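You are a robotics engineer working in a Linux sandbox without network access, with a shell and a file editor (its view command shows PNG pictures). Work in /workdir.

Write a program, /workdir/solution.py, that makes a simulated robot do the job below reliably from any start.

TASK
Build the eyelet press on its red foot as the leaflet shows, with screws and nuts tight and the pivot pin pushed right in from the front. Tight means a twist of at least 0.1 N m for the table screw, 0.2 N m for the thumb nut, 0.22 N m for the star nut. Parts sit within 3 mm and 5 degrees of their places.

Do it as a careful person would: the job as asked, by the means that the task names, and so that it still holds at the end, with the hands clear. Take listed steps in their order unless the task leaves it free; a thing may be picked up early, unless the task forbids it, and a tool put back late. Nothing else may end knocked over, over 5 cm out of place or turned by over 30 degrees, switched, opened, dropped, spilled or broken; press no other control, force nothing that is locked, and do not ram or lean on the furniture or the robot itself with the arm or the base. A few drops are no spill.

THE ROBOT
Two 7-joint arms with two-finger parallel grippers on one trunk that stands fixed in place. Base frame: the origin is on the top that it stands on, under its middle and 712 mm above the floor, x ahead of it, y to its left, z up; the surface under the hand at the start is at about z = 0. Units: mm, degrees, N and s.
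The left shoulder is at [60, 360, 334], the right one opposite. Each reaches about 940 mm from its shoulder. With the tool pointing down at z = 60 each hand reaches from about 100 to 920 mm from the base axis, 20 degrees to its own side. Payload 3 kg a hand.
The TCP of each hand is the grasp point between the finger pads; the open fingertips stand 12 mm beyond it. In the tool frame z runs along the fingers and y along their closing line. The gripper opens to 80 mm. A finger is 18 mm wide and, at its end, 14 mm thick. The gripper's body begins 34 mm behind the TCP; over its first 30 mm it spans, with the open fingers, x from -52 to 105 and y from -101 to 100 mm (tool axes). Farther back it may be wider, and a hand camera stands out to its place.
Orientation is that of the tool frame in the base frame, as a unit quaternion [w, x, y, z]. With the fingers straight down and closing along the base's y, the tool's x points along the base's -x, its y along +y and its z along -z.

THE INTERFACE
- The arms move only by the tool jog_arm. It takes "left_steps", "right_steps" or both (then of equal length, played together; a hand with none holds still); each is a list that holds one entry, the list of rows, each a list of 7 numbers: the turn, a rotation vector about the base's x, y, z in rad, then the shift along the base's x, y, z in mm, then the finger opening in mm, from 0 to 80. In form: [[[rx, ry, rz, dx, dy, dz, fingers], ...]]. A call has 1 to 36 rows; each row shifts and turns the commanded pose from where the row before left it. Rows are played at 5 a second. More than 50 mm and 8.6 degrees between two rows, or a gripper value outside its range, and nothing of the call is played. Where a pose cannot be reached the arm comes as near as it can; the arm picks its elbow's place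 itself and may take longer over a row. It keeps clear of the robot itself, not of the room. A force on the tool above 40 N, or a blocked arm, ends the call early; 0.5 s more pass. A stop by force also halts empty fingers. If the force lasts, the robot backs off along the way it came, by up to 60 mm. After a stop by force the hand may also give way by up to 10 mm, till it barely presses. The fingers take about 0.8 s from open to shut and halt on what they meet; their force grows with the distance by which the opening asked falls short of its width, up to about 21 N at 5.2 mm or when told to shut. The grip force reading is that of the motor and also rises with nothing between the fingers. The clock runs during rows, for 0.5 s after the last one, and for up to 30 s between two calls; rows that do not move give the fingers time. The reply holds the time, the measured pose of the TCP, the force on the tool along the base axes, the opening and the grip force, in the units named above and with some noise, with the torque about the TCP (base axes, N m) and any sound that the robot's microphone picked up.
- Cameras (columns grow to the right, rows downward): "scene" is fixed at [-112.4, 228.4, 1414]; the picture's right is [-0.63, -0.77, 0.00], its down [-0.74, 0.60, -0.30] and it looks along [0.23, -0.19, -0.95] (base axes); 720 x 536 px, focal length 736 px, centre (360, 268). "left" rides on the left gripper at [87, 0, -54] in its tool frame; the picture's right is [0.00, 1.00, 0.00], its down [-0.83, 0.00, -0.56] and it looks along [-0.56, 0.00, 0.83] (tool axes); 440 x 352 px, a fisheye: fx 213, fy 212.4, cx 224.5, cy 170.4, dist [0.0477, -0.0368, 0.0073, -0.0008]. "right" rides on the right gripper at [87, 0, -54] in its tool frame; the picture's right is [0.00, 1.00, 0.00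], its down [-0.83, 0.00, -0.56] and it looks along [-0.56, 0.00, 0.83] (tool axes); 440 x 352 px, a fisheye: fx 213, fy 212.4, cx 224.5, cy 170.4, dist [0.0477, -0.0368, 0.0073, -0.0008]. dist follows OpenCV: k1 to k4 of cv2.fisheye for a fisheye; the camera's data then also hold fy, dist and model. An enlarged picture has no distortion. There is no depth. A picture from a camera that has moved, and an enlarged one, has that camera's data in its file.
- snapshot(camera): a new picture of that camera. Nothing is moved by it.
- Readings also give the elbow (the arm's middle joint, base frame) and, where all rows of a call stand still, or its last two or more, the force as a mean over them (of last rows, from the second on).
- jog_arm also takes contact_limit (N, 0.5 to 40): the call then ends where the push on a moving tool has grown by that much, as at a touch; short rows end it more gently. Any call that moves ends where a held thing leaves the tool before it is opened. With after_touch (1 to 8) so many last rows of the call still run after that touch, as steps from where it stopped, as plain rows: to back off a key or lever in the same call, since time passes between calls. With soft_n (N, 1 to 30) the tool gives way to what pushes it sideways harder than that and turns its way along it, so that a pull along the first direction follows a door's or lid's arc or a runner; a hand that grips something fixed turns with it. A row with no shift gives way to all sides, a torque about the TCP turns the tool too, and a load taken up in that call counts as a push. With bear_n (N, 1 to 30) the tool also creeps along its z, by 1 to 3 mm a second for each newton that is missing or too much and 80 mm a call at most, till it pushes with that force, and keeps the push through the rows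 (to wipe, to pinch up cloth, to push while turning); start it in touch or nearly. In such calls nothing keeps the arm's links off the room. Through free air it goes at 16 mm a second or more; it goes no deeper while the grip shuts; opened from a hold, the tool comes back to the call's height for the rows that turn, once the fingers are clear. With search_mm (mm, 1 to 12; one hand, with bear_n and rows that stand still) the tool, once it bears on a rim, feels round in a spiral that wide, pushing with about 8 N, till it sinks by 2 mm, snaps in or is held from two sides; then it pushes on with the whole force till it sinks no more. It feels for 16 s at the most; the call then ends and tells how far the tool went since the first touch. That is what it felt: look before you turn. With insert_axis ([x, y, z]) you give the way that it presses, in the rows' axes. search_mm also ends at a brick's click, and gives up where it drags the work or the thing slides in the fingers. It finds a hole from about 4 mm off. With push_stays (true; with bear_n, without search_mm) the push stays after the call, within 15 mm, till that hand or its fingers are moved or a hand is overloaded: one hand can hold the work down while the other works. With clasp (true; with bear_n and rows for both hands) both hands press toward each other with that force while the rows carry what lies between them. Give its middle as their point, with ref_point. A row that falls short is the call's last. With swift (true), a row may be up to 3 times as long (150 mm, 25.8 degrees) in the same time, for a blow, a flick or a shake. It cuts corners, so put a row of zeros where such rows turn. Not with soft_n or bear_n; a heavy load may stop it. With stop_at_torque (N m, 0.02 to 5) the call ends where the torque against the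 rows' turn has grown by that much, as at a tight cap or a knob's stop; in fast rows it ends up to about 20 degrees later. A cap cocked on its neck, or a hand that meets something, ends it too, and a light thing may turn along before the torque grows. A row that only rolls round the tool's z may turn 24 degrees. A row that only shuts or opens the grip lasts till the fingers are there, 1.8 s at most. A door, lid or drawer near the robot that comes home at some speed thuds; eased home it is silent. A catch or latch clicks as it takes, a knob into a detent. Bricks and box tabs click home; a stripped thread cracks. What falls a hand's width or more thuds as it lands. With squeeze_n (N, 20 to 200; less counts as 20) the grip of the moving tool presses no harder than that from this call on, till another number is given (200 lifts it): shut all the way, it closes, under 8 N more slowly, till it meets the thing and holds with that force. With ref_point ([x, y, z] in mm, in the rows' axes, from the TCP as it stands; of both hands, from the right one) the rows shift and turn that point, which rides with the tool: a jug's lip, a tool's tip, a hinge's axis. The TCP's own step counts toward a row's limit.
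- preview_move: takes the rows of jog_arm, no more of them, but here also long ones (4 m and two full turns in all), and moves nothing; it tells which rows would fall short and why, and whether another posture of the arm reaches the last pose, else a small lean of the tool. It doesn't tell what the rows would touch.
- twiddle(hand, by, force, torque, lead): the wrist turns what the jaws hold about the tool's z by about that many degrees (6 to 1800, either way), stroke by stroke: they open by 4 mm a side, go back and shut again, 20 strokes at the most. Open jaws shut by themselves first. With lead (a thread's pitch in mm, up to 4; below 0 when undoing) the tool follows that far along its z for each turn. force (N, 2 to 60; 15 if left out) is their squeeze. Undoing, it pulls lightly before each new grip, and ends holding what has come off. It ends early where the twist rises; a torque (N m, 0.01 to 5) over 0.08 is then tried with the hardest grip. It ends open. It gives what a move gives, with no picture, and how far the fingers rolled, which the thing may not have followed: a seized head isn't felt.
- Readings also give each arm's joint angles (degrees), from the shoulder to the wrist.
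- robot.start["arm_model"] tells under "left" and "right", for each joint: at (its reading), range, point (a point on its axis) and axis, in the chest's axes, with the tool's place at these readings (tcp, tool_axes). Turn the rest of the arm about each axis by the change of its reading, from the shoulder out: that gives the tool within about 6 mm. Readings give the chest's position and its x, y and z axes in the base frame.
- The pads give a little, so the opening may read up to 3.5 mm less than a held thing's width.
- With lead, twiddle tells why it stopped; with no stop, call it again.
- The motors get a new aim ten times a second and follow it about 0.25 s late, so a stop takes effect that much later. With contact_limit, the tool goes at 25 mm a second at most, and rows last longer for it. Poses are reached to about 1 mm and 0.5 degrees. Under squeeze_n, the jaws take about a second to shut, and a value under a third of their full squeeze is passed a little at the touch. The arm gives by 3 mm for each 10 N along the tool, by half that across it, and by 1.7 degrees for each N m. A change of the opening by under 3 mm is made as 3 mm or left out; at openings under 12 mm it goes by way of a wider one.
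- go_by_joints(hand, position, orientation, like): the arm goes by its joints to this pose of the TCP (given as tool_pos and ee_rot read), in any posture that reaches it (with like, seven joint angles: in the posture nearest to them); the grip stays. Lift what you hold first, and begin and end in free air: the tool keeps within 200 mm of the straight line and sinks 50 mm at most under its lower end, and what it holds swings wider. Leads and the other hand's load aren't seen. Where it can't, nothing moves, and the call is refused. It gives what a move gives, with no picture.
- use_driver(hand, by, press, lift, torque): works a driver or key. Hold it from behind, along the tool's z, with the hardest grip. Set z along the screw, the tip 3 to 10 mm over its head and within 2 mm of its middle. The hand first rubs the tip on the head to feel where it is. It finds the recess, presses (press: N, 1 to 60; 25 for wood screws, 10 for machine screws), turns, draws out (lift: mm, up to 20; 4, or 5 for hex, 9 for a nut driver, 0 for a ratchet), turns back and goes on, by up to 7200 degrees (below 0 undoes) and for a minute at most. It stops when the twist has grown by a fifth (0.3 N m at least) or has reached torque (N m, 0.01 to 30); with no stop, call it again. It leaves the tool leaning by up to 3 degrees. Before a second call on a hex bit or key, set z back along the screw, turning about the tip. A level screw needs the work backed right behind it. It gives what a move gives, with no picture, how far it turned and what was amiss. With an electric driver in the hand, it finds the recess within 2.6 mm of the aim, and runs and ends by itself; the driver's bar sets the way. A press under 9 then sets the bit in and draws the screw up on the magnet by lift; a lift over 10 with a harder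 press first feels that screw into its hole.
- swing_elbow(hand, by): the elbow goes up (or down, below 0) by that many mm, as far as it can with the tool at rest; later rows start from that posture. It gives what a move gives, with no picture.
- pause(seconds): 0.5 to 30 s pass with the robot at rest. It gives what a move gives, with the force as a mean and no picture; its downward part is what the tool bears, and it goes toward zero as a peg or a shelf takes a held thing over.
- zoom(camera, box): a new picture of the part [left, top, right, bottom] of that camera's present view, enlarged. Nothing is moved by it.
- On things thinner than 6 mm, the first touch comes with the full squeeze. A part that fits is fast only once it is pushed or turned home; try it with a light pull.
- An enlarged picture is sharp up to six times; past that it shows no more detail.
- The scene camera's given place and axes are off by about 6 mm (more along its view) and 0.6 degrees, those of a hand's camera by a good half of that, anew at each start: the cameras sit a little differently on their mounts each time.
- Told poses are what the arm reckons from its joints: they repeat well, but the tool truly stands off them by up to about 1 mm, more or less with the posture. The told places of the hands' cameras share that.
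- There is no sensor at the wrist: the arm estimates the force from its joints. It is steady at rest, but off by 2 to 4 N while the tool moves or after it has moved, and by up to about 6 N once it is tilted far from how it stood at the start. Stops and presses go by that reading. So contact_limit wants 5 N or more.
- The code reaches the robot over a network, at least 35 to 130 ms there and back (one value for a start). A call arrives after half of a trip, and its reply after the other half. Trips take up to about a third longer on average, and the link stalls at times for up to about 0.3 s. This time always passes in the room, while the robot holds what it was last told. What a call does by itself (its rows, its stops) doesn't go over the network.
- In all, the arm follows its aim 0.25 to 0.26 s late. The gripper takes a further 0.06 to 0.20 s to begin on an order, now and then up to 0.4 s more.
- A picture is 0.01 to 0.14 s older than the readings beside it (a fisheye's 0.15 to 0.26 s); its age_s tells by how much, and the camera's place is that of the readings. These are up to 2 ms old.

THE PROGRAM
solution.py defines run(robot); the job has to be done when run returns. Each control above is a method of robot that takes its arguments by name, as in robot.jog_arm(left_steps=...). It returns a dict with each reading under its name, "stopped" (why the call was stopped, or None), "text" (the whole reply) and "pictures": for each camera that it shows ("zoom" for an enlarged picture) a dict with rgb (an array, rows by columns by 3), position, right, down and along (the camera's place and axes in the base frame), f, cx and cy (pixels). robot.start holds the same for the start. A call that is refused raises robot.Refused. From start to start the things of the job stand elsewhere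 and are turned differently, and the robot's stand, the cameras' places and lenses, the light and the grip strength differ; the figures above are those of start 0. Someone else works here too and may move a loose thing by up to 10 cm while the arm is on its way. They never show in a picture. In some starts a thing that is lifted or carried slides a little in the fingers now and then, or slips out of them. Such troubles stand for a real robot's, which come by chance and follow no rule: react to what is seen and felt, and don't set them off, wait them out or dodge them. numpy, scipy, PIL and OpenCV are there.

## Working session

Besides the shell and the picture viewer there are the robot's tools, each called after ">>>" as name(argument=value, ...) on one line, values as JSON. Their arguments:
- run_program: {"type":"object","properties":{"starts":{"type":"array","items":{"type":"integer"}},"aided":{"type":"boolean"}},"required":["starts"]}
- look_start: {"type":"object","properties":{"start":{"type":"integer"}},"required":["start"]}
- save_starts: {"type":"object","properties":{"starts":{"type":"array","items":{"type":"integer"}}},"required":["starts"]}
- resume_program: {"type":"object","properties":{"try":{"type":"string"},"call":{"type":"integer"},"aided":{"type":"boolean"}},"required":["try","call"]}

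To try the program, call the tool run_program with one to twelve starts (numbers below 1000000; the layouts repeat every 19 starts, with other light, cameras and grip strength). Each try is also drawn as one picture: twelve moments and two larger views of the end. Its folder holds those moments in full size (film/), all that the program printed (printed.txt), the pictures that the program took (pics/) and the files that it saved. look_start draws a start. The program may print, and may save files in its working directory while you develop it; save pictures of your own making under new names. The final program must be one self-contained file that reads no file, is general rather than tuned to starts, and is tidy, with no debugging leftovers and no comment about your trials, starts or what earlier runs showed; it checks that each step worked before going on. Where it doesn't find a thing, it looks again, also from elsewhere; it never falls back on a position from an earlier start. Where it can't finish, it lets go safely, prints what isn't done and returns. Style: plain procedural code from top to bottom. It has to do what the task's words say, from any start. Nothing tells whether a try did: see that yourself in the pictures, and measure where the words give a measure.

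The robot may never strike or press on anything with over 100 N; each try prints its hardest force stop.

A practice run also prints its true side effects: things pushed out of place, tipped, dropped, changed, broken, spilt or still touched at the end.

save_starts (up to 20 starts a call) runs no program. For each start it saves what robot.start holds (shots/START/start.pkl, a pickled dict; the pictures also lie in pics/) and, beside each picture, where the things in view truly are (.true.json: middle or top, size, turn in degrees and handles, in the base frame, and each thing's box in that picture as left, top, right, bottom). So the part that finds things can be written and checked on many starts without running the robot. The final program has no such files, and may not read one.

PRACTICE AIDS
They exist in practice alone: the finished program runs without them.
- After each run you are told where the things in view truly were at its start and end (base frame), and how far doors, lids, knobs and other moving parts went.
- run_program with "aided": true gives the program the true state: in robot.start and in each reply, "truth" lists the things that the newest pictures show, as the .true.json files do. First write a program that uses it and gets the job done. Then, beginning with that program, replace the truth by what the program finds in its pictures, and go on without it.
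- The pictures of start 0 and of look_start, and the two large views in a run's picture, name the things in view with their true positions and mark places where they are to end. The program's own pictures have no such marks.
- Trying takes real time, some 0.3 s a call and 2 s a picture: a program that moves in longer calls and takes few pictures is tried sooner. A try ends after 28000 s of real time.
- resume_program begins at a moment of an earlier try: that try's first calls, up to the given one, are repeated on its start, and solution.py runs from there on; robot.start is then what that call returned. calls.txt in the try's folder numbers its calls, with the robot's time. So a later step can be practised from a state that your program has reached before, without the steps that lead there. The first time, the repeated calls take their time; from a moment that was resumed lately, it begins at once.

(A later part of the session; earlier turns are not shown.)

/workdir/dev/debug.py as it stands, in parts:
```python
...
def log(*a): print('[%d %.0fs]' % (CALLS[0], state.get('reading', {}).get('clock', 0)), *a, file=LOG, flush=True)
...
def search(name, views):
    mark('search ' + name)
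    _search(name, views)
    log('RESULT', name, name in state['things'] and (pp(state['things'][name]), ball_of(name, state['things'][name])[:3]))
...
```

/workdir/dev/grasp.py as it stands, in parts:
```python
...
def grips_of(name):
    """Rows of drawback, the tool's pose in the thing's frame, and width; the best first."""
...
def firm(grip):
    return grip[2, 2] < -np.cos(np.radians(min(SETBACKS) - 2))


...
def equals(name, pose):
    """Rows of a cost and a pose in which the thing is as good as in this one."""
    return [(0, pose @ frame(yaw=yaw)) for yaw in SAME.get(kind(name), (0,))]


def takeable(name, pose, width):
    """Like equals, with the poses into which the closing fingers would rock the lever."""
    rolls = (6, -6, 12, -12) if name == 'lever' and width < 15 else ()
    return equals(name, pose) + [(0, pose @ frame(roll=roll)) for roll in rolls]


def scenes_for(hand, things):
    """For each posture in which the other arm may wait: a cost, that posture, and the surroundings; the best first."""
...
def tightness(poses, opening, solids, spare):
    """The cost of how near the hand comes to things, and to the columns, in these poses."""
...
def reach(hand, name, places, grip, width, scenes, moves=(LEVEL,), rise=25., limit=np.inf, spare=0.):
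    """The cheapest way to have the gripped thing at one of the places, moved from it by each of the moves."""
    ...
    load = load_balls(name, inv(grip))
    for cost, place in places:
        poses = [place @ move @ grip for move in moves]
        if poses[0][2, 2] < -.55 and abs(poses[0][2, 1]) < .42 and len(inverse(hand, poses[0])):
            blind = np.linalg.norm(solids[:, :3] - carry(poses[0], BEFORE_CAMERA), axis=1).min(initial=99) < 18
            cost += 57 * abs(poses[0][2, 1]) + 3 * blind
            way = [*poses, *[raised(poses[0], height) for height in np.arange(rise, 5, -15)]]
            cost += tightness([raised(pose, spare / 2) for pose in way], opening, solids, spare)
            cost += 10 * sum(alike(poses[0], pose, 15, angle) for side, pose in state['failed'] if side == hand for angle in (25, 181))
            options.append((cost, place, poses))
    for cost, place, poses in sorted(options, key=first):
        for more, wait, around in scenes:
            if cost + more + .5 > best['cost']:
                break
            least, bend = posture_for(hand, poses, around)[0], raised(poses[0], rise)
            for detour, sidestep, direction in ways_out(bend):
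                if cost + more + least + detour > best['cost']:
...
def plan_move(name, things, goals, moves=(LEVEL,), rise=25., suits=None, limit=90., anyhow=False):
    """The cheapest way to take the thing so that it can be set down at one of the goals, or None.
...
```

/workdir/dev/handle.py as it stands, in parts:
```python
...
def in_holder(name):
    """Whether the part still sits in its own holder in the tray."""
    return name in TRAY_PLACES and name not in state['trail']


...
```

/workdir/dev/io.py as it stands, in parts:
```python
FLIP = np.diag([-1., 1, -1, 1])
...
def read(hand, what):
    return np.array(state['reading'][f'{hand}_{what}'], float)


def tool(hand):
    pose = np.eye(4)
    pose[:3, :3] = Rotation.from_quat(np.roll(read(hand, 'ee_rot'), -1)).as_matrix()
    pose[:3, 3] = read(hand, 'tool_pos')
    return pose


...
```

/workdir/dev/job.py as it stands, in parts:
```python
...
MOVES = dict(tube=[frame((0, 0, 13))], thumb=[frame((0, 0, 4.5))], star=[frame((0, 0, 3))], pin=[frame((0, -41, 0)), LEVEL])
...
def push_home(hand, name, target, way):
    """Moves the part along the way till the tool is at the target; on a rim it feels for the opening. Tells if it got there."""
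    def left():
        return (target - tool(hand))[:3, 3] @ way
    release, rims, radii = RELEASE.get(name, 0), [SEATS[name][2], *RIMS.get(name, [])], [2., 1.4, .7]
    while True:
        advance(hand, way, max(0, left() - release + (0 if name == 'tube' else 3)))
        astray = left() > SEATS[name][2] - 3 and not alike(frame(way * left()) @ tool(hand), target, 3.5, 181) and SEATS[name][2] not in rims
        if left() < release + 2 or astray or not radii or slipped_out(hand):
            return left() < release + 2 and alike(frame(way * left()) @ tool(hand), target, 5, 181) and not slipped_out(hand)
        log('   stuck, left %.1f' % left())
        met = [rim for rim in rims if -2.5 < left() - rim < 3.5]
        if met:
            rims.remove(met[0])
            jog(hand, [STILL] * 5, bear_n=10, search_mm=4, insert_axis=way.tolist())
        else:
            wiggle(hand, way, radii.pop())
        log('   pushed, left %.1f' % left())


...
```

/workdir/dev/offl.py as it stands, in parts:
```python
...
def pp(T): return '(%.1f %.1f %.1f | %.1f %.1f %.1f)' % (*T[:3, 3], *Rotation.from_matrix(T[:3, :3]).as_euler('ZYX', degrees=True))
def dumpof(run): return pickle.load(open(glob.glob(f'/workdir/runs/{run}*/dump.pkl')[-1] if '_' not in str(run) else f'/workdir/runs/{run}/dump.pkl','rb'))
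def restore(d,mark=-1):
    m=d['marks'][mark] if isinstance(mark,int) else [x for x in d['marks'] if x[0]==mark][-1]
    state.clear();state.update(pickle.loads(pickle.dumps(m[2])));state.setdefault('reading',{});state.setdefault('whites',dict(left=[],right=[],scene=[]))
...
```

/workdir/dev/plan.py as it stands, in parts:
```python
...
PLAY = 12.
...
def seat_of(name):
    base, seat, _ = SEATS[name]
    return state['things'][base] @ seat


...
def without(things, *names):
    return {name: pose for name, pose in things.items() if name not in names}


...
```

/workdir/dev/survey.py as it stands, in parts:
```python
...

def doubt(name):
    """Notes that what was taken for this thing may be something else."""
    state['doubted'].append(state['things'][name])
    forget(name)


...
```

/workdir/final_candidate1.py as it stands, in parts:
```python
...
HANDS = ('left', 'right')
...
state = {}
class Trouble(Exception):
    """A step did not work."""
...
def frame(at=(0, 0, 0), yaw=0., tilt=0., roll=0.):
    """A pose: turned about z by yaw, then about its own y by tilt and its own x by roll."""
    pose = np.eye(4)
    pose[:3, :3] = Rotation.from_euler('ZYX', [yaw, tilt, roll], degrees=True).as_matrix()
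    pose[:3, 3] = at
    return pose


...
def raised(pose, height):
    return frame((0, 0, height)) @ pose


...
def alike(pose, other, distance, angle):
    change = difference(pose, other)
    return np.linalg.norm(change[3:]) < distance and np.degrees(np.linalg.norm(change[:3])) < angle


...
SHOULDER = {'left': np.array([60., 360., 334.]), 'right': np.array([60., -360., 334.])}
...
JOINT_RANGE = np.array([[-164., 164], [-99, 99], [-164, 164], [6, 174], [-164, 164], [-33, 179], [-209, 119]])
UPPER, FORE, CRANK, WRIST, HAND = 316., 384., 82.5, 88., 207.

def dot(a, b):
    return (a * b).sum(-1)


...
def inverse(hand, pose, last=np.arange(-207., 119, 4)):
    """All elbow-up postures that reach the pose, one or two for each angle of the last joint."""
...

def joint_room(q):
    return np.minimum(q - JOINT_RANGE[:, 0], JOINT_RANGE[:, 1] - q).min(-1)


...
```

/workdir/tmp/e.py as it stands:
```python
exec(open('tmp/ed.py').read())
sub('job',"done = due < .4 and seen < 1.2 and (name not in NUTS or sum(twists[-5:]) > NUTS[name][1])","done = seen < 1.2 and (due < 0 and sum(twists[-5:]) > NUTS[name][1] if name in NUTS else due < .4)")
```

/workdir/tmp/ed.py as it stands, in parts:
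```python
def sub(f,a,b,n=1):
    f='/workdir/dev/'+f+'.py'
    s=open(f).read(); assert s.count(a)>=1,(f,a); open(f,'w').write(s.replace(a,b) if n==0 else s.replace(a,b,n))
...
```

```bash
cd /workdir && cat dev/offl.py tmp/plantest.py; grep -h "plan_move pin" runs/0[4-7]*/log.txt | grep -v None | sed -E 's/.*-> //' | cut -c1-120 | sort | uniq | head -70; for r in runs/0*_start{12,31,50,69,88,107}; do echo $r; cat $r/printed.txt | tail -4; done 2>/dev/null
```

```text
# offline: loads all final modules; restore(run, mark) sets state from a dump
import pickle,time,sys,glob,os
for f in 'head geo kin mod parts fit see body io plan find change survey grasp handle drive job'.split():
    if os.path.exists(f'/workdir/dev/{f}.py'): exec(compile(open(f'/workdir/dev/{f}.py').read(),f+'.py','exec'))
np.set_printoptions(precision=2,suppress=True,linewidth=170)
def pp(T): return '(%.1f %.1f %.1f | %.1f %.1f %.1f)' % (*T[:3, 3], *Rotation.from_matrix(T[:3, :3]).as_euler('ZYX', degrees=True))
def dumpof(run): return pickle.load(open(glob.glob(f'/workdir/runs/{run}*/dump.pkl')[-1] if '_' not in str(run) else f'/workdir/runs/{run}/dump.pkl','rb'))
def restore(d,mark=-1):
    m=d['marks'][mark] if isinstance(mark,int) else [x for x in d['marks'] if x[0]==mark][-1]
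    state.clear();state.update(pickle.loads(pickle.dumps(m[2])));state.setdefault('reading',{});state.setdefault('whites',dict(left=[],right=[],scene=[]))
def vw(w):
    rgb=cv2.imdecode(w['jpg'],1);t=w['told']
    v=make_view(w['camera'],dict(rgb=rgb,position=t[:3,3],right=t[:3,0],down=t[:3,1],along=t[:3,2],f=w['f'],cx=w['centre'][0],cy=w['centre'][1]))
    return dict(w,tone=v['tone'],rgb=rgb)
def overlay(v,items=(),k=1,things=None):
    im=cv2.resize((255*(v['rgb']/255.)**.7).astype(np.uint8)[:,:,::-1],None,fx=k,fy=k,interpolation=cv2.INTER_CUBIC)
    for n,T in items:
        w=screened(v,n,T,things if things is not None else dict(items));m=model_of(n);to=inv(eye_of(v))@T
        for u in project(v,carry(to,m['points'][in_sight(m,w,to,w['blockers'])])): cv2.circle(im,tuple(int(a) for a in (u*k-.5)*16),10,(0,255,0),-1,cv2.LINE_AA,4)
    cv2.putText(im,'%s %s'%(v['camera'],v.get('n')),(im.shape[1]//2-40,14),0,.5,(255,0,255),1)
    return im
def sheet(ims,out='tmp/a.png',cols=4,size=440):
    ims=[cv2.resize(i[:,(i.shape[1]-i.shape[0])//2:][:,:i.shape[0]],(size,size),interpolation=cv2.INTER_AREA) for i in ims]
    while len(ims)%cols: ims.append(ims[0]*0)
    cv2.imwrite(out,np.vstack([np.hstack(ims[i:i+cols]) for i in range(0,len(ims),cols)]))
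exec(open('dev/offl.py').read())
import os
LAY=pickle.load(open('tmp/layouts.pkl','rb'))
colgap=berth_gap
def _x(T,op):
    local=(COLUMNS[:,:3]-T[:3,3])@T[:3,:3];local[:,1]=abs(local[:,1])
    return min((np.linalg.norm(np.maximum(np.maximum(lo-local,local-hi),0),axis=1)-COLUMNS[:,3]).min() for lo,hi in hand_boxes(op))
def desc(p):
    g=p['grip'];c=colgap(p['place']@g,p['width']+PLAY)
    return '%s%d:%.0f'%(p['hand'][0],round(np.degrees(np.arcsin(g[2,0]))),p.get('total',p['cost']))+('~' if abs((p['top']-p['bend'])[:2,3]).max()>1 else '')+('^' if p['corners'] else '')+(' col%.0f'%c if c<15 else '')+(' colJ%s'%p['joints'].round() if p['joints'][5]<15 or joint_room(p['joints'])<12 else '')
def take(n,p):
    ev.append((n,'(%.0f %.0f) take '%tuple(th[n][:2,3])+desc(p),p.get('total',p['cost'])));state['homes'].setdefault(n,th[n]);forget(n);state['held'][p['hand']]=n,inv(p.get('centred',p['grip']));state['width'][p['hand']]=32 if 'centred' in p else p['width']
def set_down(h,goals):
    n,hold=state['held'][h];p=reach(h,n,goals,inv(hold),state['width'][h],scenes_for(h,th),spare=2)
    if not p: raise NoWay('no set down '+n)
    del state['held'][h];th[n]=p['place'];ev.append((n,'down (%.0f %.0f):%.0f'%(*p['place'][:2,3],p['cost']),p['cost']))
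def slide(n,p):
    a=th[n][:2,3].copy();th[n]=frame(p['place'][:3,0]*p['length'])@th[n];ev.append((n,'(%.0f %.0f) SLIDE %s to (%.0f %.0f)'%(*a,desc(p),*th[n][:2,3]),99))
for arg in sys.argv[1:]:
    L,*only=arg.split(':');L=int(L)
    state.clear();state.update(things=dict(LAY[L]),held={},width={},homes={},trail={},placed=[],reading={h+'_joint angles':[-45,-30,0,115,0,95,0] for h in HANDS},failed=[],doubted=[]);th=state['things'];t=time.time();row=[]
    state['first seen']=dict(th)
    for act,n in STEPS[1:]:
        ev=[];t1=time.time()
        try:
            if only and n not in only and not(n=='screw1' and act is drive and 'driver' in only): pass
            elif act is mount:
                base,seat,entry=SEATS[n];moves=MOVES.get(n,[LEVEL])
                fetch(n,equals(n,seat_of(n)),moves,25 if n=='pin' else max(25,entry+6)-moves[0][2,3],upright if n in NUTS else firm);state['held'].clear()
            elif act is clear_ground: act(n)
            elif act is drive and n=='screw1': fetch('driver',[],suits=leaves_rear_free)
            elif act is put_back: act(n)
        except Trouble as e: ev.append((n,'FAIL '+str(e),99));state['held'].clear()
        if act is mount: th[n]=seat_of(n);state['placed'].append(n)
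        if len(ev)>1 or ev and (ev[0][2]>30 or 'col' in ev[0][1] or '^' in ev[0][1]): row.append(', '.join(a+' '+b for a,b,_ in ev)+(' [%.0fs]'%(time.time()-t1) if time.time()-t1>40 else ''))
    print(L,'%.0fs'%(time.time()-t),' | '.join(row),flush=True)
<left tilt 0 cost 11 19 wait 30 at (292.2 -338.7 22.0 | 9.3 -0.0 0.0) top [ 339. -292.  147.]> cpu 6.9
<left tilt 0 cost 5 14 wait 30 at (270.9 -270.0 22.0 | -6.8 -0.0 0.0) top [ 271. -270.  147.]> cpu 5.4
<left tilt 0 cost 8 17 wait 30 at (285.2 -289.6 22.0 | -4.8 -0.0 0.0) top [ 352. -290.  147.]> cpu 10.2
<left tilt 0 cost 8 18 wait 30 at (267.6 -268.3 22.0 | 0.7 -0.0 -0.0) top [ 315. -221.  147.]> cpu 13.5
<left tilt 0 cost 9 17 wait 30 at (265.8 -267.9 22.0 | 0.3 -0.0 0.0) top [ 313. -221.  147.]> cpu 12.0
<left tilt 15 cost 12 28 wait 30 at (272.6 -365.7 24.2 | -0.4 15.0 0.0) top [ 273. -255.  216.]> cpu 15.2
<left tilt 15 cost 12 28 wait 30 at (274.1 -365.0 24.2 | -0.2 15.0 0.0) top [ 274. -254.  216.]> cpu 10.8
<left tilt 15 cost 4 18 wait 30 at (281.6 -286.4 24.2 | -8.6 15.0 0.0) top [ 282. -286.  149.]> cpu 8.2
<left tilt 15 cost 4 18 wait 30 at (285.0 -293.5 24.2 | -4.4 15.0 0.0) top [ 285. -294.  149.]> cpu 7.3
<left tilt 15 cost 4 23 wait 30 at (292.4 -225.8 24.2 | 3.3 15.0 0.0) top [ 292. -226.  149.]> cpu 16.4
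<left tilt 15 cost 4 23 wait 30 at (292.8 -225.0 24.2 | 3.6 15.0 0.0) top [ 293. -225.  149.]> cpu 16.9
<left tilt 8 cost 22 50 wait 0 at (287.8 -396.9 23.3 | 6.5 8.0 0.0) top [ 302. -395.  147.]> cpu 14.9
<right tilt -15 cost 37 57 wait -45 at (275.0 -415.2 26.7 | -179.7 -15.0 -0.0) top [ 446. -586.  148.]> cpu 16.4
<right tilt -15 cost 67 87 wait -45 at (274.5 -414.5 26.7 | -179.6 -15.0 -0.0) top [ 445. -585.  148.]> cpu 15.8
<right tilt 0 cost 1 20 wait -45 at (271.4 151.4 15.8 | 45.0 8.7 -0.0) top [271. 151. 161.]> cpu 8.8
<right tilt 0 cost 24 41 wait -45 at (281.0 -389.6 22.0 | -8.1 -0.0 0.0) top [ 328. -437.  147.]> cpu 15.6
<right tilt 15 cost 14 30 wait 0 at (301.9 -462.2 24.2 | 5.2 15.0 -0.0) top [ 473. -633.  146.]> cpu 15.9
<right tilt 15 cost 18 34 wait -45 at (298.3 -408.5 24.2 | 8.5 15.0 0.0) top [ 469. -579.  146.]> cpu 16.6
<right tilt 15 cost 19 34 wait -45 at (292.8 -411.8 24.2 | 5.4 15.0 -0.0) top [ 463. -582.  146.]> cpu 16.2
<right tilt 15 cost 19 34 wait -45 at (292.8 -413.5 24.2 | 5.5 15.0 -0.0) top [ 463. -584.  146.]> cpu 16.8
<right tilt 15 cost 19 34 wait -45 at (296.2 -407.8 24.2 | 8.3 15.0 0.0) top [ 296. -649.  146.]> cpu 13.3
<right tilt 15 cost 21 37 wait -45 at (290.9 -397.6 24.2 | 6.3 15.0 0.0) top [ 462. -568.  146.]> cpu 14.6
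<right tilt 15 cost 23 39 wait -45 at (289.6 -400.0 24.2 | 2.8 15.0 0.0) top [ 460. -571.  146.]> cpu 18.9
<right tilt 15 cost 24 39 wait -45 at (289.4 -399.1 24.2 | 2.7 15.0 0.0) top [ 460. -570.  146.]> cpu 14.0
<right tilt 15 cost 27 42 wait -45 at (276.6 -414.8 24.2 | 0.2 15.0 0.0) top [ 447. -244.  146.]> cpu 17.0
<right tilt 15 cost 4 52 wait 0 at (292.3 -631.0 24.2 | 1.7 15.0 0.0) top [ 292. -631.  149.]> cpu 11.6
<right tilt 15 cost 56 72 wait -45 at (273.8 -414.3 24.2 | 0.5 15.0 0.0) top [ 444. -585.  146.]> cpu 16.3
<right tilt 52 cost 9 31 wait -45 at (292.8 -415.3 25.3 | -6.4 43.3 -0.0) top [ 293. -415.  150.]> cpu 1.1
runs/0*_start12
runs/016_start31
gj left [145.41 678.76 540.  ] [145.  678.6 540.1] like [-70.76 -38.83  -2.68 123.87  -1.69  94.93 -43.  ] got [-67.7, -38.9, -4.8, 123.8, -2.6, 95.1, -41.8] sim 3.0 real 1.6 None []
gj right [ 145.41 -678.76  540.  ] [ 144.7 -678.7  540.1] like [-70.76 -38.83  -2.68 123.87  -1.69  94.93 -43.  ] got [-68.0, -39.0, -4.5, 123.9, -2.8, 95.0, -41.9] sim 2.9 real 1.8 None []
runs/036_start50
FAILED 1, in persist
    raise Trouble(f'gave up on the {name}')
<run_path>.Trouble: gave up on the screw1

runs/0*_start69
runs/0*_start88
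runs/042_start107
not done: run down star
not done: mount lever
not done: mount pin
END [9, 10, 11, 12, 13, 14, 15, 16, 17, 18, 19, 20, 21, 22]
runs/048_start107
1856.1 cpu 0.2 0.13 (373.7 -428.3 31.0 | -130.1 28.0 -180.0) 0.11 (297.8 -406.7 0.1 | -0.0 -0.0 0.0) [ 380.62 -420.55   16.58   19.12]
1860.0 cpu 0.2 0.19 (297.3 -424.8 10.0 | -170.6 90.0 0.0) 0.17 (385.5 -408.5 -0.2 | -0.0 -0.0 -0.0) [ 280.73 -428.93   10.03   18.13]
1863.9 cpu 0.2 0.19 (297.0 -424.9 10.0 | -170.6 90.0 0.0) 0.18 (296.3 -404.4 0.2 | 0.0 -0.0 -0.0) [ 280.48 -429.07    9.99   18.13]
1867.8 cpu 0.2 0.24 (344.3 -438.4 -0.1 | 0.0 0.0 0.0) 0.19 (290.6 -414.6 31.0 | -109.9 28.0 180.0) [ 344.33 -438.38   16.94   17.69]
```

```bash
cd /workdir && cp -r dev dev_old13 && cat tmp/ed.py && python - <<'E'
exec(open('tmp/ed.py').read())
sub('grasp','''    """Like equals, with the poses into which the closing fingers would rock the lever."""
    rolls = (6, -6, 12, -12) if name == 'lever' and width < 15 else ()
    return equals(name, pose) + [(0, pose @ frame(roll=roll)) for roll in rolls]''','''    """Like equals, with the poses into which the closing fingers would rock the lever, and the pin's spun about its axis."""
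    turns = [frame(roll=roll) for roll in (6, -6, 12, -12) if name == 'lever' and width < 15]
    turns += [frame(tilt=tilt) for tilt in (6, -6, 12, -12, 18, -18) if name == 'pin']
    return equals(name, pose) + [(0, pose @ turn) for turn in turns]''')
E
cat > tmp/pintest.py <<'E'
exec(open('dev/offl.py').read())
def nat(hand,p):
    q=inverse(hand,p)
    return (q[:,3].min().round(),q[:,3].max().round()) if len(q) else None
for r in sys.argv[1:]:
    d=dumpof(r);m=[i for i,x in enumerate(d['marks']) if x[0]=='mount lever']
    if not m: continue
    restore(d,m[0]);t=time.time();n='pin'
    p=plan_move(n,state['things'],equals(n,seat_of(n)),MOVES[n],25,firm,100)
    T=p['place']@p['grip']
    print(r,p['hand'],'cost %.0f %.0f'%(p['cost'],p['total']),pp(T@FLIP),p['top'][:3,3].round(),'q4',nat(p['hand'],T),nat(p['hand'],p['bend']),p['joints'].round(),'%.0fs'%(time.time()-t),flush=True)
E
grep -l "plan_move pin.*right tilt .* cost [12][0-9] \|plan_move pin.*left tilt .* cost [12][0-9] " runs/0[4-7]*/log.txt; python tmp/pintest.py 072_start126
```

```text
def sub(f,a,b,n=1):
    f='/workdir/dev/'+f+'.py'
    s=open(f).read(); assert s.count(a)>=1,(f,a); open(f,'w').write(s.replace(a,b) if n==0 else s.replace(a,b,n))
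def cut(f,a,b,new):
    p='/workdir/dev/'+f+'.py';s=open(p).read();i=s.index(a);j=s.index(b,i) if b else len(s);open(p,'w').write(s[:i]+new+s[j:])
runs/041_start76/log.txt
runs/062_start108/log.txt
runs/062_start110/log.txt
runs/062_start113/log.txt
runs/062_start114/log.txt
runs/065_start116/log.txt
runs/065_start120/log.txt
runs/067_start122/log.txt
runs/067_start123/log.txt
runs/067_start135/log.txt
runs/072_start126/log.txt
runs/072_start127/log.txt
runs/072_start129/log.txtTraceback (most recent call last):
  File "/workdir/tmp/pintest.py", line 9, in <module>
    p=plan_move(n,state['things'],equals(n,seat_of(n)),MOVES[n],25,firm,100)
  File "grasp.py", line 190, in plan_move
  File "grasp.py", line 99, in scenes_for
  File "io.py", line 12, in read
KeyError: 'right_joint angles'
```

```bash
cd /workdir && sed -i "s/restore(d,m\[0\]);/restore(d,m[0]);state['reading']={h+'_joint angles':[-45,-30,0,115,0,95,0] for h in HANDS};/" tmp/pintest.py && (python tmp/pintest.py 072_start126 072_start127 067_start122 062_start108 062_start113 065_start116 & python tmp/pintest.py 072_start129 067_start123 067_start135 062_start110 062_start114 065_start120; wait)
```

```text
072_start129 left cost 17 31 (289.4 -398.4 26.6 | 1.1 14.9 -6.2) [ 315. -387.  148.] q4 (np.float64(44.0), np.float64(47.0)) (np.float64(47.0), np.float64(50.0)) [58. 60. 18. 55.  0. 66. 69.] 20s
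072_start126 right cost 27 42 (276.6 -414.8 24.2 | 0.2 15.0 0.0) [ 447. -244.  146.] q4 (np.float64(144.0), np.float64(174.0)) (np.float64(145.0), np.float64(174.0)) [-70.  22.  83. 144. -24.  51.  33.] 28s
067_start123 left cost 11 19 (292.2 -338.7 22.0 | 9.3 -0.0 0.0) [ 339. -292.  147.] q4 (np.float64(70.0), np.float64(75.0)) (np.float64(72.0), np.float64(77.0)) [ 51.  42.  20.  87. -16.  54.  85.] 9s
067_start135 left cost 12 28 (274.1 -365.0 24.2 | -0.2 15.0 0.0) [ 274. -254.  216.] q4 (np.float64(54.0), np.float64(58.0)) (np.float64(56.0), np.float64(60.0)) [52. 29. 18. 97.  6. 61. 65.] 18s
072_start127 left cost 16 30 (296.1 -407.1 26.6 | 6.7 14.9 -6.2) [ 343. -360.  151.] q4 (np.float64(39.0), np.float64(42.0)) (np.float64(42.0), np.float64(46.0)) [57. 54. 13. 65.  7. 61. 69.] 21s
062_start110 left cost 17 31 (289.6 -399.3 26.6 | 1.2 14.9 -6.2) [ 315. -388.  148.] q4 (np.float64(43.0), np.float64(47.0)) (np.float64(46.0), np.float64(50.0)) [58. 61. 18. 54.  1. 66. 69.] 21s
067_start122 left cost 15 29 (290.9 -396.9 26.6 | 4.7 14.9 -6.2) [ 291. -397.  152.] q4 (np.float64(46.0), np.float64(51.0)) (np.float64(49.0), np.float64(53.0)) [62. 59. 15. 57.  4. 64. 73.] 20s
062_start108 left cost 15 29 (298.2 -407.8 26.6 | 6.9 14.9 -6.2) [ 298. -408.  152.] q4 (np.float64(37.0), np.float64(41.0)) (np.float64(41.0), np.float64(45.0)) [60. 63. 20. 49. -2. 66. 77.] 19s
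062_start114 right cost 19 34 (292.8 -413.5 24.2 | 5.5 15.0 -0.0) [ 463. -584.  146.] q4 (np.float64(141.0), np.float64(172.0)) (np.float64(143.0), np.float64(174.0)) [-35.   9.   9. 135. -12.  49. -23.] 21s
062_start113 right cost 14 30 (301.9 -462.2 24.2 | 5.2 15.0 -0.0) [ 473. -633.  146.] q4 (np.float64(137.0), np.float64(169.0)) (np.float64(139.0), np.float64(170.0)) [-35.  14.   4. 129. -13.  50. -27.] 18s
065_start120 left cost 19 33 (281.1 -388.9 26.6 | -9.7 14.9 -6.2) [ 452. -218.  148.] q4 (np.float64(45.0), np.float64(49.0)) (np.float64(48.0), np.float64(51.0)) [41. 43. 15. 83.  5. 61. 41.] 19s
065_start116 left cost 12 28 (272.6 -365.7 24.2 | -0.4 15.0 0.0) [ 273. -255.  216.] q4 (np.float64(54.0), np.float64(58.0)) (np.float64(56.0), np.float64(60.0)) [52. 29. 18. 97.  6. 61. 65.] 17s
```

```bash
cd /workdir && grep -h -B3 "fell short" runs/0[4-7]*/log.txt | grep -E "out of reach|RAISED" | cut -c1-230 | head -60; cat > tmp/dn.py <<'E'
exec(open('dev/offl.py').read())
import re
def dn(hand,T):
    v=T[:3,3]-HAND*T[:3,2]-SHOULDER[hand];a=v@T[:3,2];return np.hypot(a,np.sqrt(v@v-a*a)-WRIST)
rows=[]
for f in glob.glob('runs/0[4-7]*/log.txt'):
    for l in open(f):
        m=re.search(r'(take \w+|bring).*<(left|right) tilt \S+ cost (\S+) .* at \(([^)]*)\)',l)
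        if m:
            x=[float(a) for a in m[4].replace('|','').split()]
            T=np.eye(4);T[:3,3]=x[:3];T[:3,:3]=Rotation.from_euler('ZYX',x[3:],degrees=True).as_matrix();T=T@FLIP
            rows.append((round(dn(m[2],raised(T,25))),round(dn(m[2],T)),f[5:-8],m[1],m[2],m[3],m[4],l.split('RAISED')[1][:50] if 'RAISED' in l else ''))
for r in sorted(rows)[:45]: print(*r)
E
python tmp/dn.py
```

```text
[768 1139s]   > jog_arm left hand out of reach, approached as far as the arm can: row 10 (row 10: the arm would meet the robot's body; short by 5.0 mm and 0.0 degrees)
[769 1140s] take anvil <left tilt -15 cost 22 28 wait 30 at (139.2 -246.0 35.7 | -119.8 -15.0 0.0) top [ 175. -211.  181.]> RAISED Blocked('the left hand fell short')
[789 1226s]   > jog_arm left hand out of reach, approached as far as the arm can: row 8 (row 8: the arm would meet the robot's body; short by 4.0 mm and 0.0 degrees)
[790 1226s]   > jog_arm left hand out of reach, approached as far as the arm can: row 1 (row 1: the arm would meet the robot's body; short by 4.0 mm and 0.0 degrees)
[790 1226s] take guide <left tilt -15 cost 44 52 wait -45 at (223.5 392.9 15.7 | -141.1 -15.0 0.0) top [407. 209. 145.]> RAISED Blocked('the left hand fell short')
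[1744 2653s]   > jog_arm left hand out of reach, approached as far as the arm can: row 3 (row 3: the arm would meet the robot's body; short by 4.0 mm and 0.0 degrees)
[1745 2654s]   > jog_arm left hand out of reach, approached as far as the arm can: row 1 (row 1: the arm would meet the robot's body; short by 4.0 mm and 0.0 degrees)
[1745 2654s] take collar <left tilt 50 cost 56 84 wait -45 at (85.4 472.4 16.6 | 75.0 50.0 -0.0) top [121. 508. 222.]> RAISED Blocked('the left hand fell short')
[601 1112s]   > jog_arm right hand out of reach, approached as far as the arm can: row 14 (row 14: the arm would meet the robot's body; short by 0.0 mm and 4.0 degrees)
[602 1113s]   > jog_arm right hand out of reach, approached as far as the arm can: row 1 (row 1: the arm would meet the robot's body; short by 0.0 mm and 7.0 degrees)
[1074 1746s]   > jog_arm right hand out of reach, approached as far as the arm can: row 12 (row 12: the arm would meet the robot's body; short by 0.0 mm and 6.0 degrees)
[1075 1747s]   > jog_arm right hand out of reach, approached as far as the arm can: row 1 (row 1: the arm would meet the robot's body; short by 0.0 mm and 7.0 degrees)
[1214 1943s]   > jog_arm right hand out of reach, approached as far as the arm can: row 13 (row 13: the arm would meet the robot's body; short by 0.0 mm and 6.0 degrees)
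[1215 1944s]   > jog_arm right hand out of reach, approached as far as the arm can: row 1 (row 1: the arm would meet the robot's body; short by 0.0 mm and 7.0 degrees)
[2033 3684s]   > jog_arm left hand out of reach, approached as far as the arm can: row 9 (row 9: the arm would meet the robot's body; short by 3.0 mm and 0.0 degrees)
[2034 3685s]   > jog_arm left hand out of reach, approached as far as the arm can: row 1 (row 1: the arm would meet the robot's body; short by 3.0 mm and 0.0 degrees)
[2034 3685s] take star <left tilt -30 cost 34 47 wait -80 at (113.5 -252.5 21.4 | -123.3 -30.0 0.0) top [ 149. -217.  146.]> RAISED Blocked('the left hand fell short')
[2130 3798s]   > jog_arm right hand out of reach, approached as far as the arm can: row 11 (row 11: the arm would meet the robot's body; short by 5.0 mm and 0.0 degrees)
[2131 3800s] take star <right tilt 50 cost 32 53 wait -45 at (118.2 -246.6 21.4 | 55.9 50.0 -0.0) top [  83. -211.  326.]> RAISED Blocked('the right hand fell short')
[2335 4067s]   > jog_arm right hand out of reach, approached as far as the arm can: row 11 (row 11: the arm would meet the robot's body; short by 4.0 mm and 0.0 degrees)
[2336 4068s]   > jog_arm right hand out of reach, approached as far as the arm can: row 1 (row 1: the arm would meet the robot's body; short by 5.0 mm and 0.0 degrees)
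[2336 4068s] take star <right tilt 50 cost 49 73 wait -45 at (114.6 -245.1 21.4 | 84.2 50.0 -0.0) top [  79. -210.  326.]> RAISED Blocked('the right hand fell short')
[2432 4190s]   > jog_arm left hand out of reach, approached as far as the arm can: row 9 (row 9: the arm would meet the robot's body; short by 3.0 mm and 0.0 degrees)
[2433 4191s]   > jog_arm left hand out of reach, approached as far as the arm can: row 1 (row 1: the arm would meet the robot's body; short by 4.0 mm and 0.0 degrees)
[2433 4191s] take star <left tilt -30 cost 64 76 wait -80 at (115.4 -252.4 21.4 | -125.9 -30.0 0.0) top [ 151. -217.  146.]> RAISED Blocked('the left hand fell short')
[2659 4458s]   > jog_arm left hand out of reach, approached as far as the arm can: row 9 (row 9: the arm would meet the robot's body; short by 5.0 mm and 0.0 degrees)
[2660 4459s]   > jog_arm left hand out of reach, approached as far as the arm can: row 1 (row 1: the arm would meet the robot's body; short by 5.0 mm and 0.0 degrees)
[2660 4459s] take star <left tilt -30 cost 73 89 wait -80 at (114.1 -251.1 21.4 | -95.8 -30.0 0.0) top [ 149. -216.  146.]> RAISED Blocked('the left hand fell short')
[622 1063s]   > jog_arm right hand out of reach, approached as far as the arm can: row 19 (row 19: the arm would meet the robot's body; short by 0.0 mm and 4.0 degrees)
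[623 1064s]   > jog_arm right hand out of reach, approached as far as the arm can: row 1 (row 1: the arm would meet the robot's body; short by 0.0 mm and 6.0 degrees)
[753 1257s]   > jog_arm right hand out of reach, approached as far as the arm can: row 18 (row 18: the arm would meet the robot's body; short by 0.0 mm and 6.0 degrees)
[754 1258s]   > jog_arm right hand out of reach, approached as far as the arm can: row 1 (row 1: the arm would meet the robot's body; short by 0.0 mm and 7.0 degrees)
[660 1089s]   > jog_arm right hand out of reach, approached as far as the arm can: row 19 (row 19: the arm would meet the robot's body; short by 0.0 mm and 4.0 degrees)
[661 1090s]   > jog_arm right hand out of reach, approached as far as the arm can: row 1 (row 1: the arm would meet the robot's body; short by 0.0 mm and 6.0 degrees)
[904 1421s]   > jog_arm right hand out of reach, approached as far as the arm can: row 12 (row 12: the arm would meet the robot's body; short by 0.0 mm and 6.0 degrees)
[905 1422s]   > jog_arm right hand out of reach, approached as far as the arm can: row 1 (row 1: the arm would meet the robot's body; short by 0.0 mm and 7.0 degrees)
[1047 1627s]   > jog_arm right hand out of reach, approached as far as the arm can: row 1 (row 1: the arm would meet the robot's body; short by 4.0 mm and 1.0 degrees)
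[1048 1628s]   > jog_arm right hand out of reach, approached as far as the arm can: row 1 (row 1: the arm would meet the robot's body; short by 4.0 mm and 1.0 degrees)
[1932 3521s]   > jog_arm right hand out of reach, approached as far as the arm can: row 8 (row 8: joint 4 at its end (1 is at the shoulder); short by 5.0 mm and 0.0 degrees) / hardest press of base, trunk or arm so far: 48 N
[1933 3522s]   > jog_arm right hand out of reach, approached as far as the arm can: row 2 (row 2: joint 4 at its end (1 is at the shoulder); short by 6.0 mm and 0.0 degrees) / hardest press of base, trunk or arm so far: 48 N
[1933 3522s] take star <right tilt 0 cost 28 30 wait -45 at (159.9 -178.4 18.1 | 100.4 -0.0 -0.0) top [ 420. -178.  147.]> RAISED Blocked('the right hand fell short')
[743 1127s]   > jog_arm left hand out of reach, approached as far as the arm can: row 1 (row 1: the arm would meet the robot's body; short by 4.0 mm and 0.0 degrees)
[743 1127s] take guide <left tilt -15 cost 43 52 wait -45 at (222.3 393.5 15.7 | -140.6 -15.0 -0.0) top [406. 210. 145.]> RAISED Blocked('the left hand fell short')
[842 1221s]   > jog_arm left hand out of reach, approached as far as the arm can: row 1 (row 1: the arm would meet the robot's body; short by 4.0 mm and 0.0 degrees)
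[842 1221s] take guide <left tilt -15 cost 63 76 wait -45 at (221.5 392.5 15.7 | -140.6 -15.0 -0.0) top [405. 209. 145.]> RAISED Blocked('the left hand fell short')
[1498 2610s]   > jog_arm right hand out of reach, approached as far as the arm can: row 16 (row 16: joint 4 at its end (1 is at the shoulder); short by 5.0 mm and 0.0 degrees)
[1499 2612s] take pin <right tilt 15 cost 21 37 wait -45 at (290.9 -397.6 24.2 | 6.3 15.0 0.0) top [ 462. -568.  146.]> RAISED Blocked('the right hand fell short')
[1704 2665s]   > jog_arm right hand out of reach, approached as far as the arm can: row 1 (row 1: the arm would meet the robot's body; short by 5.0 mm and 0.0 degrees)
[1704 2665s] take pin <right tilt 15 cost 27 42 wait -45 at (276.6 -414.8 24.2 | 0.2 15.0 0.0) top [ 447. -244.  146.]> RAISED Blocked('the right hand fell short')
[1816 2772s]   > jog_arm right hand out of reach, approached as far as the arm can: row 1 (row 1: the arm would meet the robot's body; short by 5.0 mm and 0.0 degrees)
[1816 2772s] take pin <right tilt -15 cost 37 57 wait -45 at (275.0 -415.2 26.7 | -179.7 -15.0 -0.0) top [ 446. -586.  148.]> RAISED Blocked('the right hand fell short')
[1920 2872s]   > jog_arm right hand out of reach, approached as far as the arm can: row 1 (row 1: joint 4 at its end (1 is at the shoulder); short by 3.0 mm and 0.0 degrees)
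[1920 2872s] take pin <right tilt 15 cost 56 72 wait -45 at (273.8 -414.3 24.2 | 0.5 15.0 0.0) top [ 444. -585.  146.]> RAISED Blocked('the right hand fell short')
[2028 2965s]   > jog_arm right hand out of reach, approached as far as the arm can: row 1 (row 1: the arm would meet the robot's body; short by 4.0 mm and 0.0 degrees)
[2028 2965s] take pin <right tilt -15 cost 67 87 wait -45 at (274.5 -414.5 26.7 | -179.6 -15.0 -0.0) top [ 445. -585.  148.]> RAISED Blocked('the right hand fell short')
136 154 042_start97 take table left 31 33.0 170.2 13.5 | 74.7 -0.0 -0.0  Blocked("the left hand was stopped: stopped in ro
136 154 065_start116 take table left 29 30.5 170.9 13.5 | 75.1 -0.0 -0.0 
146 162 042_start99 take star right 28 159.9 -178.4 18.1 | 100.4 -0.0 -0.0  Blocked('the right hand fell short')

147 161 062_start111 take guide left 63 221.5 392.5 15.7 | -140.6 -15.0 -0.0  Blocked('the left hand fell short')

148 162 062_start111 take guide left 43 222.3 393.5 15.7 | -140.6 -15.0 -0.0  Blocked('the left hand fell short')

149 162 041_start73 take guide left 44 223.5 392.9 15.7 | -141.1 -15.0 0.0  Blocked('the left hand fell short')

150 164 065_start118 take spring left 31 264.7 423.5 22.0 | -14.9 -0.0 0.0  Blocked("the left hand was stopped: stopped in ro
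157 171 065_start120 take pin right 24 281.0 -389.6 22.0 | -8.1 -0.0 0.0 
172 188 062_start110 take lever right 12 307.5 -463.8 21.9 | -169.9 16.8 -0.0 
178 191 062_start112 bring right 7 334.1 -263.1 45.9 | -135.0 14.8 -0.0 
179 192 072_start129 take lever right 19 283.2 -467.5 16.9 | -170.0 1.2 0.1 
198 207 072_start126 take pin right 37 275.0 -415.2 26.7 | -179.7 -15.0 -0.0  Blocked('the right hand fell short')

198 207 072_start126 take pin right 56 273.8 -414.3 24.2 | 0.5 15.0 0.0  Blocked('the right hand fell short')

198 207 072_start126 take pin right 67 274.5 -414.5 26.7 | -179.6 -15.0 -0.0  Blocked('the right hand fell short')

201 210 072_start126 take pin right 27 276.6 -414.8 24.2 | 0.2 15.0 0.0  Blocked('the right hand fell short')

203 217 041_start76 take lever right 10 304.9 -518.6 17.0 | -156.7 16.4 0.3 
210 218 072_start129 take pin right 24 289.4 -399.1 24.2 | 2.7 15.0 0.0 
210 219 062_start110 take pin right 23 289.6 -400.0 24.2 | 2.8 15.0 0.0 
210 219 067_start122 take pin right 21 290.9 -397.6 24.2 | 6.3 15.0 0.0  Blocked('the right hand fell short')

214 223 041_start76 take pin right 19 292.8 -411.8 24.2 | 5.4 15.0 -0.0 
214 223 062_start114 take pin right 19 292.8 -413.5 24.2 | 5.5 15.0 -0.0 
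216 225 072_start127 take pin right 19 296.2 -407.8 24.2 | 8.3 15.0 0.0 
218 227 062_start108 take pin right 18 298.3 -408.5 24.2 | 8.5 15.0 0.0 
219 231 062_start114 take lever right 13 304.8 -519.1 15.0 | -156.6 1.5 0.1 
221 217 062_start112 bring right 18 334.4 -284.7 152.3 | 90.1 14.8 -0.1 
227 240 067_start135 take lever right 9 365.3 -468.2 19.6 | -144.9 15.8 1.4 
229 241 065_start116 take lever right 9 365.0 -469.4 17.3 | -144.7 16.1 1.4 
230 219 062_start112 bring right 17 334.2 -263.1 214.6 | 135.0 -0.7 -0.8 
230 219 072_start131 bring right 19 333.9 -260.7 213.8 | 74.9 -0.9 -0.0 
232 226 062_start112 bring right 41 307.1 -285.3 148.3 | 0.1 14.7 0.0 
233 244 042_start103 take guide left 9 279.6 159.8 15.7 | -135.4 -15.1 0.3 
234 242 062_start113 take pin right 14 301.9 -462.2 24.2 | 5.2 15.0 -0.0 
236 247 041_start73 take collar left 56 85.4 472.4 16.6 | 75.0 50.0 -0.0  Blocked('the left hand fell short')

237 247 062_start112 take star right 13 160.8 -457.5 21.6 | -51.4 45.0 0.0 
238 248 041_start76 take star left 11 258.6 119.6 18.1 | -31.3 -0.3 -0.5 
240 246 062_start109 bring right 9 333.3 -52.1 118.5 | 59.5 -30.2 0.0 
240 247 062_start109 bring right 1 333.4 -52.0 118.5 | 59.6 -30.1 0.0 
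240 248 042_start99 take star right 22 159.8 -176.6 21.5 | 40.4 30.0 0.0  Blocked('the fingers missed the star')

241 251 042_start103 take star right 49 114.6 -245.1 21.4 | 84.2 50.0 -0.0  Blocked('the right hand fell short')

242 253 062_start111 take collar left 37 82.7 471.0 16.5 | 75.0 52.0 0.0 
243 254 061_start73 take collar left 34 85.1 471.4 16.5 | 75.0 52.0 -0.0 
244 254 042_start103 take star right 65 118.5 -246.9 21.4 | 53.6 50.0 -0.0  Blocked('the fingers met something at the star')

244 255 072_start130 take collar left 27 87.0 472.5 16.5 | 75.0 52.0 -0.0 
245 255 042_start103 take star right 32 118.2 -246.6 21.4 | 55.9 50.0 -0.0  Blocked('the right hand fell short')

249 239 062_start112 bring right 11 333.9 -206.7 213.5 | 135.0 0.5 -0.5 
```

```bash
cd /workdir && python - <<'E'
exec(open('tmp/ed.py').read())
sub('kin','''def joint_room(q):''','''def folding(hand, poses):
    """How much nearer the wrist would come to the shoulder than the elbow allows, if the arm stays in one plane."""
    z = poses[:, :3, 2]
    knuckle = poses[:, :3, 3] - HAND * z - SHOULDER[hand]
    return FOLDED - np.hypot(dot(knuckle, z), np.linalg.norm(np.cross(knuckle, z), axis=1) - WRIST).min()


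def joint_room(q):''')
sub('kin',"UPPER, FORE, CRANK, WRIST, HAND = 316., 384., 82.5, 88., 207.","UPPER, FORE, CRANK, WRIST, HAND, FOLDED = 316., 384., 82.5, 88., 207., 219.")
sub('grasp','''            cost += 10 * sum(alike(''','''            cost += np.clip(2 * folding(hand, np.array(way)), 0, 20)
            cost += 10 * sum(alike(''')
sub('job',"alike(frame(way * left()) @ tool(hand), target, 5, 181)","alike(frame(way * left()) @ tool(hand), target, 8, 181)")
sub('handle',"""    doubt(name)
    raise Trouble(f'no way to take the {name}')""","""    if not in_holder(name):
        doubt(name)
    raise Trouble(f'no way to take the {name}')""")
E
(python tmp/pintest.py 072_start126 062_start114; python tmp/plantest.py 2:table 4:spring 15:lever  12:pin) & python tmp/plantest.py 16:guide,collar 17:anvil,pin,lever,ram,star; wait
```

```text
16 0s 
17 0s 
072_start126 left cost 30 60 (276.6 -414.2 25.7 | -0.7 8.0 -6.1) [ 277. -259.  284.] q4 (np.float64(39.0), np.float64(43.0)) (np.float64(43.0), np.float64(46.0)) [ 21.  31.  56. 100. -19.  59.  81.] 26s
062_start114 right cost 24 40 (292.9 -414.2 26.6 | 7.1 14.9 6.2) [ 464. -585.  148.] q4 (np.float64(140.0), np.float64(171.0)) (np.float64(142.0), np.float64(173.0)) [-30.  10.   2. 133.  -5.  53. -31.] 16s
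2 3s table (32 171) take r0:35~
4 17s spring (265 425) take r-15:33~
15 13s 
12 57s pin (288 -415) take r15:63~ [57s]
```

```bash
cd /workdir && cat > tmp/pin2.py <<'E'
exec(open('dev/offl.py').read())
d=dumpof(sys.argv[1]);m=[i for i,x in enumerate(d['marks']) if x[0]=='mount lever']
restore(d,m[0]);state['reading']={h+'_joint angles':[-45,-30,0,115,0,95,0] for h in HANDS};n='pin';th=state['things']
hand=sys.argv[2]
sc=scenes_for(hand,without(th,n))
for dr,g,w in grips_of(n):
    if not firm(g): continue
    s=reach(hand,n,equals(n,seat_of(n)),g,w,sc,MOVES[n],25,100)
    if not s: continue
    for roll in (0,6,-6,12,-12,18,-18):
        p=reach(hand,n,[(0,th[n]@frame(tilt=roll))],g,w,sc,limit=100)
        if p: print(hand,dr,'set %.0f'%s['cost'],pp(p['place']@g@FLIP),'take %.0f'%p['cost'],'fold %.0f'%folding(hand,p['bend'][None]),'total %.0f'%(dr+s['cost']+p['cost']),p['top'][:3,3].round(),'tight %.0f'%tightness([p['place']@g],w+PLAY,np.c_[sc[0][2]['points'],0*sc[0][2]['points'][:,0]],0))
E
python tmp/pin2.py 072_start126 left > tmp/l.txt & python tmp/pin2.py 072_start126 right; wait; cat tmp/l.txt
```

```text
right 0 set 18 (276.6 -414.8 22.0 | 0.2 -0.0 0.0) take 46 fold 62 total 64 [ 447. -586.  144.] tight 2
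right 0 set 21 (276.6 -414.8 22.0 | -179.8 0.0 -0.0) take 51 fold 62 total 72 [ 277. -656.  144.] tight 2
right 2 set 17 (276.6 -414.8 24.5 | 0.2 -0.0 0.0) take 81 fold 63 total 99 [ 327. -415.  149.] tight 2
right 2 set 17 (276.6 -415.3 24.5 | 0.2 -0.0 6.0) take 76 fold 58 total 95 [ 312. -451.  149.] tight 2
right 2 set 17 (276.6 -414.4 24.5 | 0.2 -0.0 -6.0) take 60 fold 66 total 79 [ 447. -585.  146.] tight 2
right 2 set 20 (276.6 -414.8 24.5 | -179.8 0.0 -0.0) take 84 fold 63 total 105 [ 312. -450.  149.] tight 2
right 2 set 20 (276.6 -415.3 24.5 | -179.8 0.0 -6.0) take 76 fold 58 total 98 [ 312. -451.  149.] tight 2
right 2 set 20 (276.6 -414.4 24.5 | -179.8 0.0 6.0) take 63 fold 66 total 85 [ 277. -656.  146.] tight 2
right 4 set 12 (276.6 -414.8 24.2 | 0.2 15.0 0.0) take 47 fold 18 total 62 [ 447. -244.  146.] tight 2
right 5 set 15 (276.6 -414.8 24.2 | -179.8 -15.0 -0.0) take 51 fold 18 total 70 [ 447. -586.  146.] tight 2
right 6 set 10 (276.6 -414.8 26.7 | 0.2 15.0 0.0) take 47 fold 19 total 63 [ 447. -244.  148.] tight 1
right 6 set 10 (276.6 -415.5 26.6 | 1.8 14.9 6.2) take 52 fold 14 total 69 [ 277. -657.  148.] tight 1
right 6 set 10 (276.6 -414.1 26.6 | -1.4 14.9 -6.2) take 54 fold 22 total 70 [ 447. -585.  148.] tight 1
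right 7 set 13 (276.6 -414.8 26.7 | -179.8 -15.0 -0.0) take 49 fold 19 total 69 [ 447. -586.  148.] tight 1
right 7 set 13 (276.6 -415.5 26.6 | -178.2 -14.9 -6.2) take 55 fold 14 total 75 [ 518. -416.  148.] tight 1
right 7 set 13 (276.6 -414.1 26.6 | 178.6 -14.9 6.2) take 56 fold 22 total 77 [ 447. -585.  148.] tight 1
right 20 set 14 (276.6 -414.8 23.3 | 0.2 8.0 0.0) take 49 fold 41 total 83 [ 499. -415.  137.] tight 2
right 20 set 17 (276.6 -414.8 23.3 | -179.8 -8.0 -0.0) take 52 fold 41 total 89 [ 277. -656.  145.] tight 2
right 22 set 13 (276.6 -414.8 25.8 | 0.2 8.0 0.0) take 50 fold 42 total 85 [ 447. -586.  147.] tight 2
right 22 set 13 (276.6 -415.4 25.7 | 1.0 8.0 6.1) take 55 fold 37 total 90 [ 499. -415.  140.] tight 2
right 22 set 13 (276.6 -414.2 25.7 | -0.7 8.0 -6.1) take 58 fold 45 total 93 [ 447. -585.  147.] tight 2
right 22 set 16 (276.6 -414.8 25.8 | -179.8 -8.0 -0.0) take 53 fold 42 total 91 [ 277. -656.  147.] tight 2
right 22 set 16 (276.6 -415.4 25.7 | -179.0 -8.0 -6.1) take 57 fold 37 total 95 [ 277. -657.  147.] tight 2
left 22 set 8 (276.6 -414.2 25.7 | -0.7 8.0 -6.1) take 30 fold -490 total 60 [ 277. -259.  284.] tight 2
left 22 set 11 (276.6 -414.2 25.7 | 179.3 -8.0 6.1) take 31 fold -490 total 64 [ 324. -367.  151.] tight 2
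```

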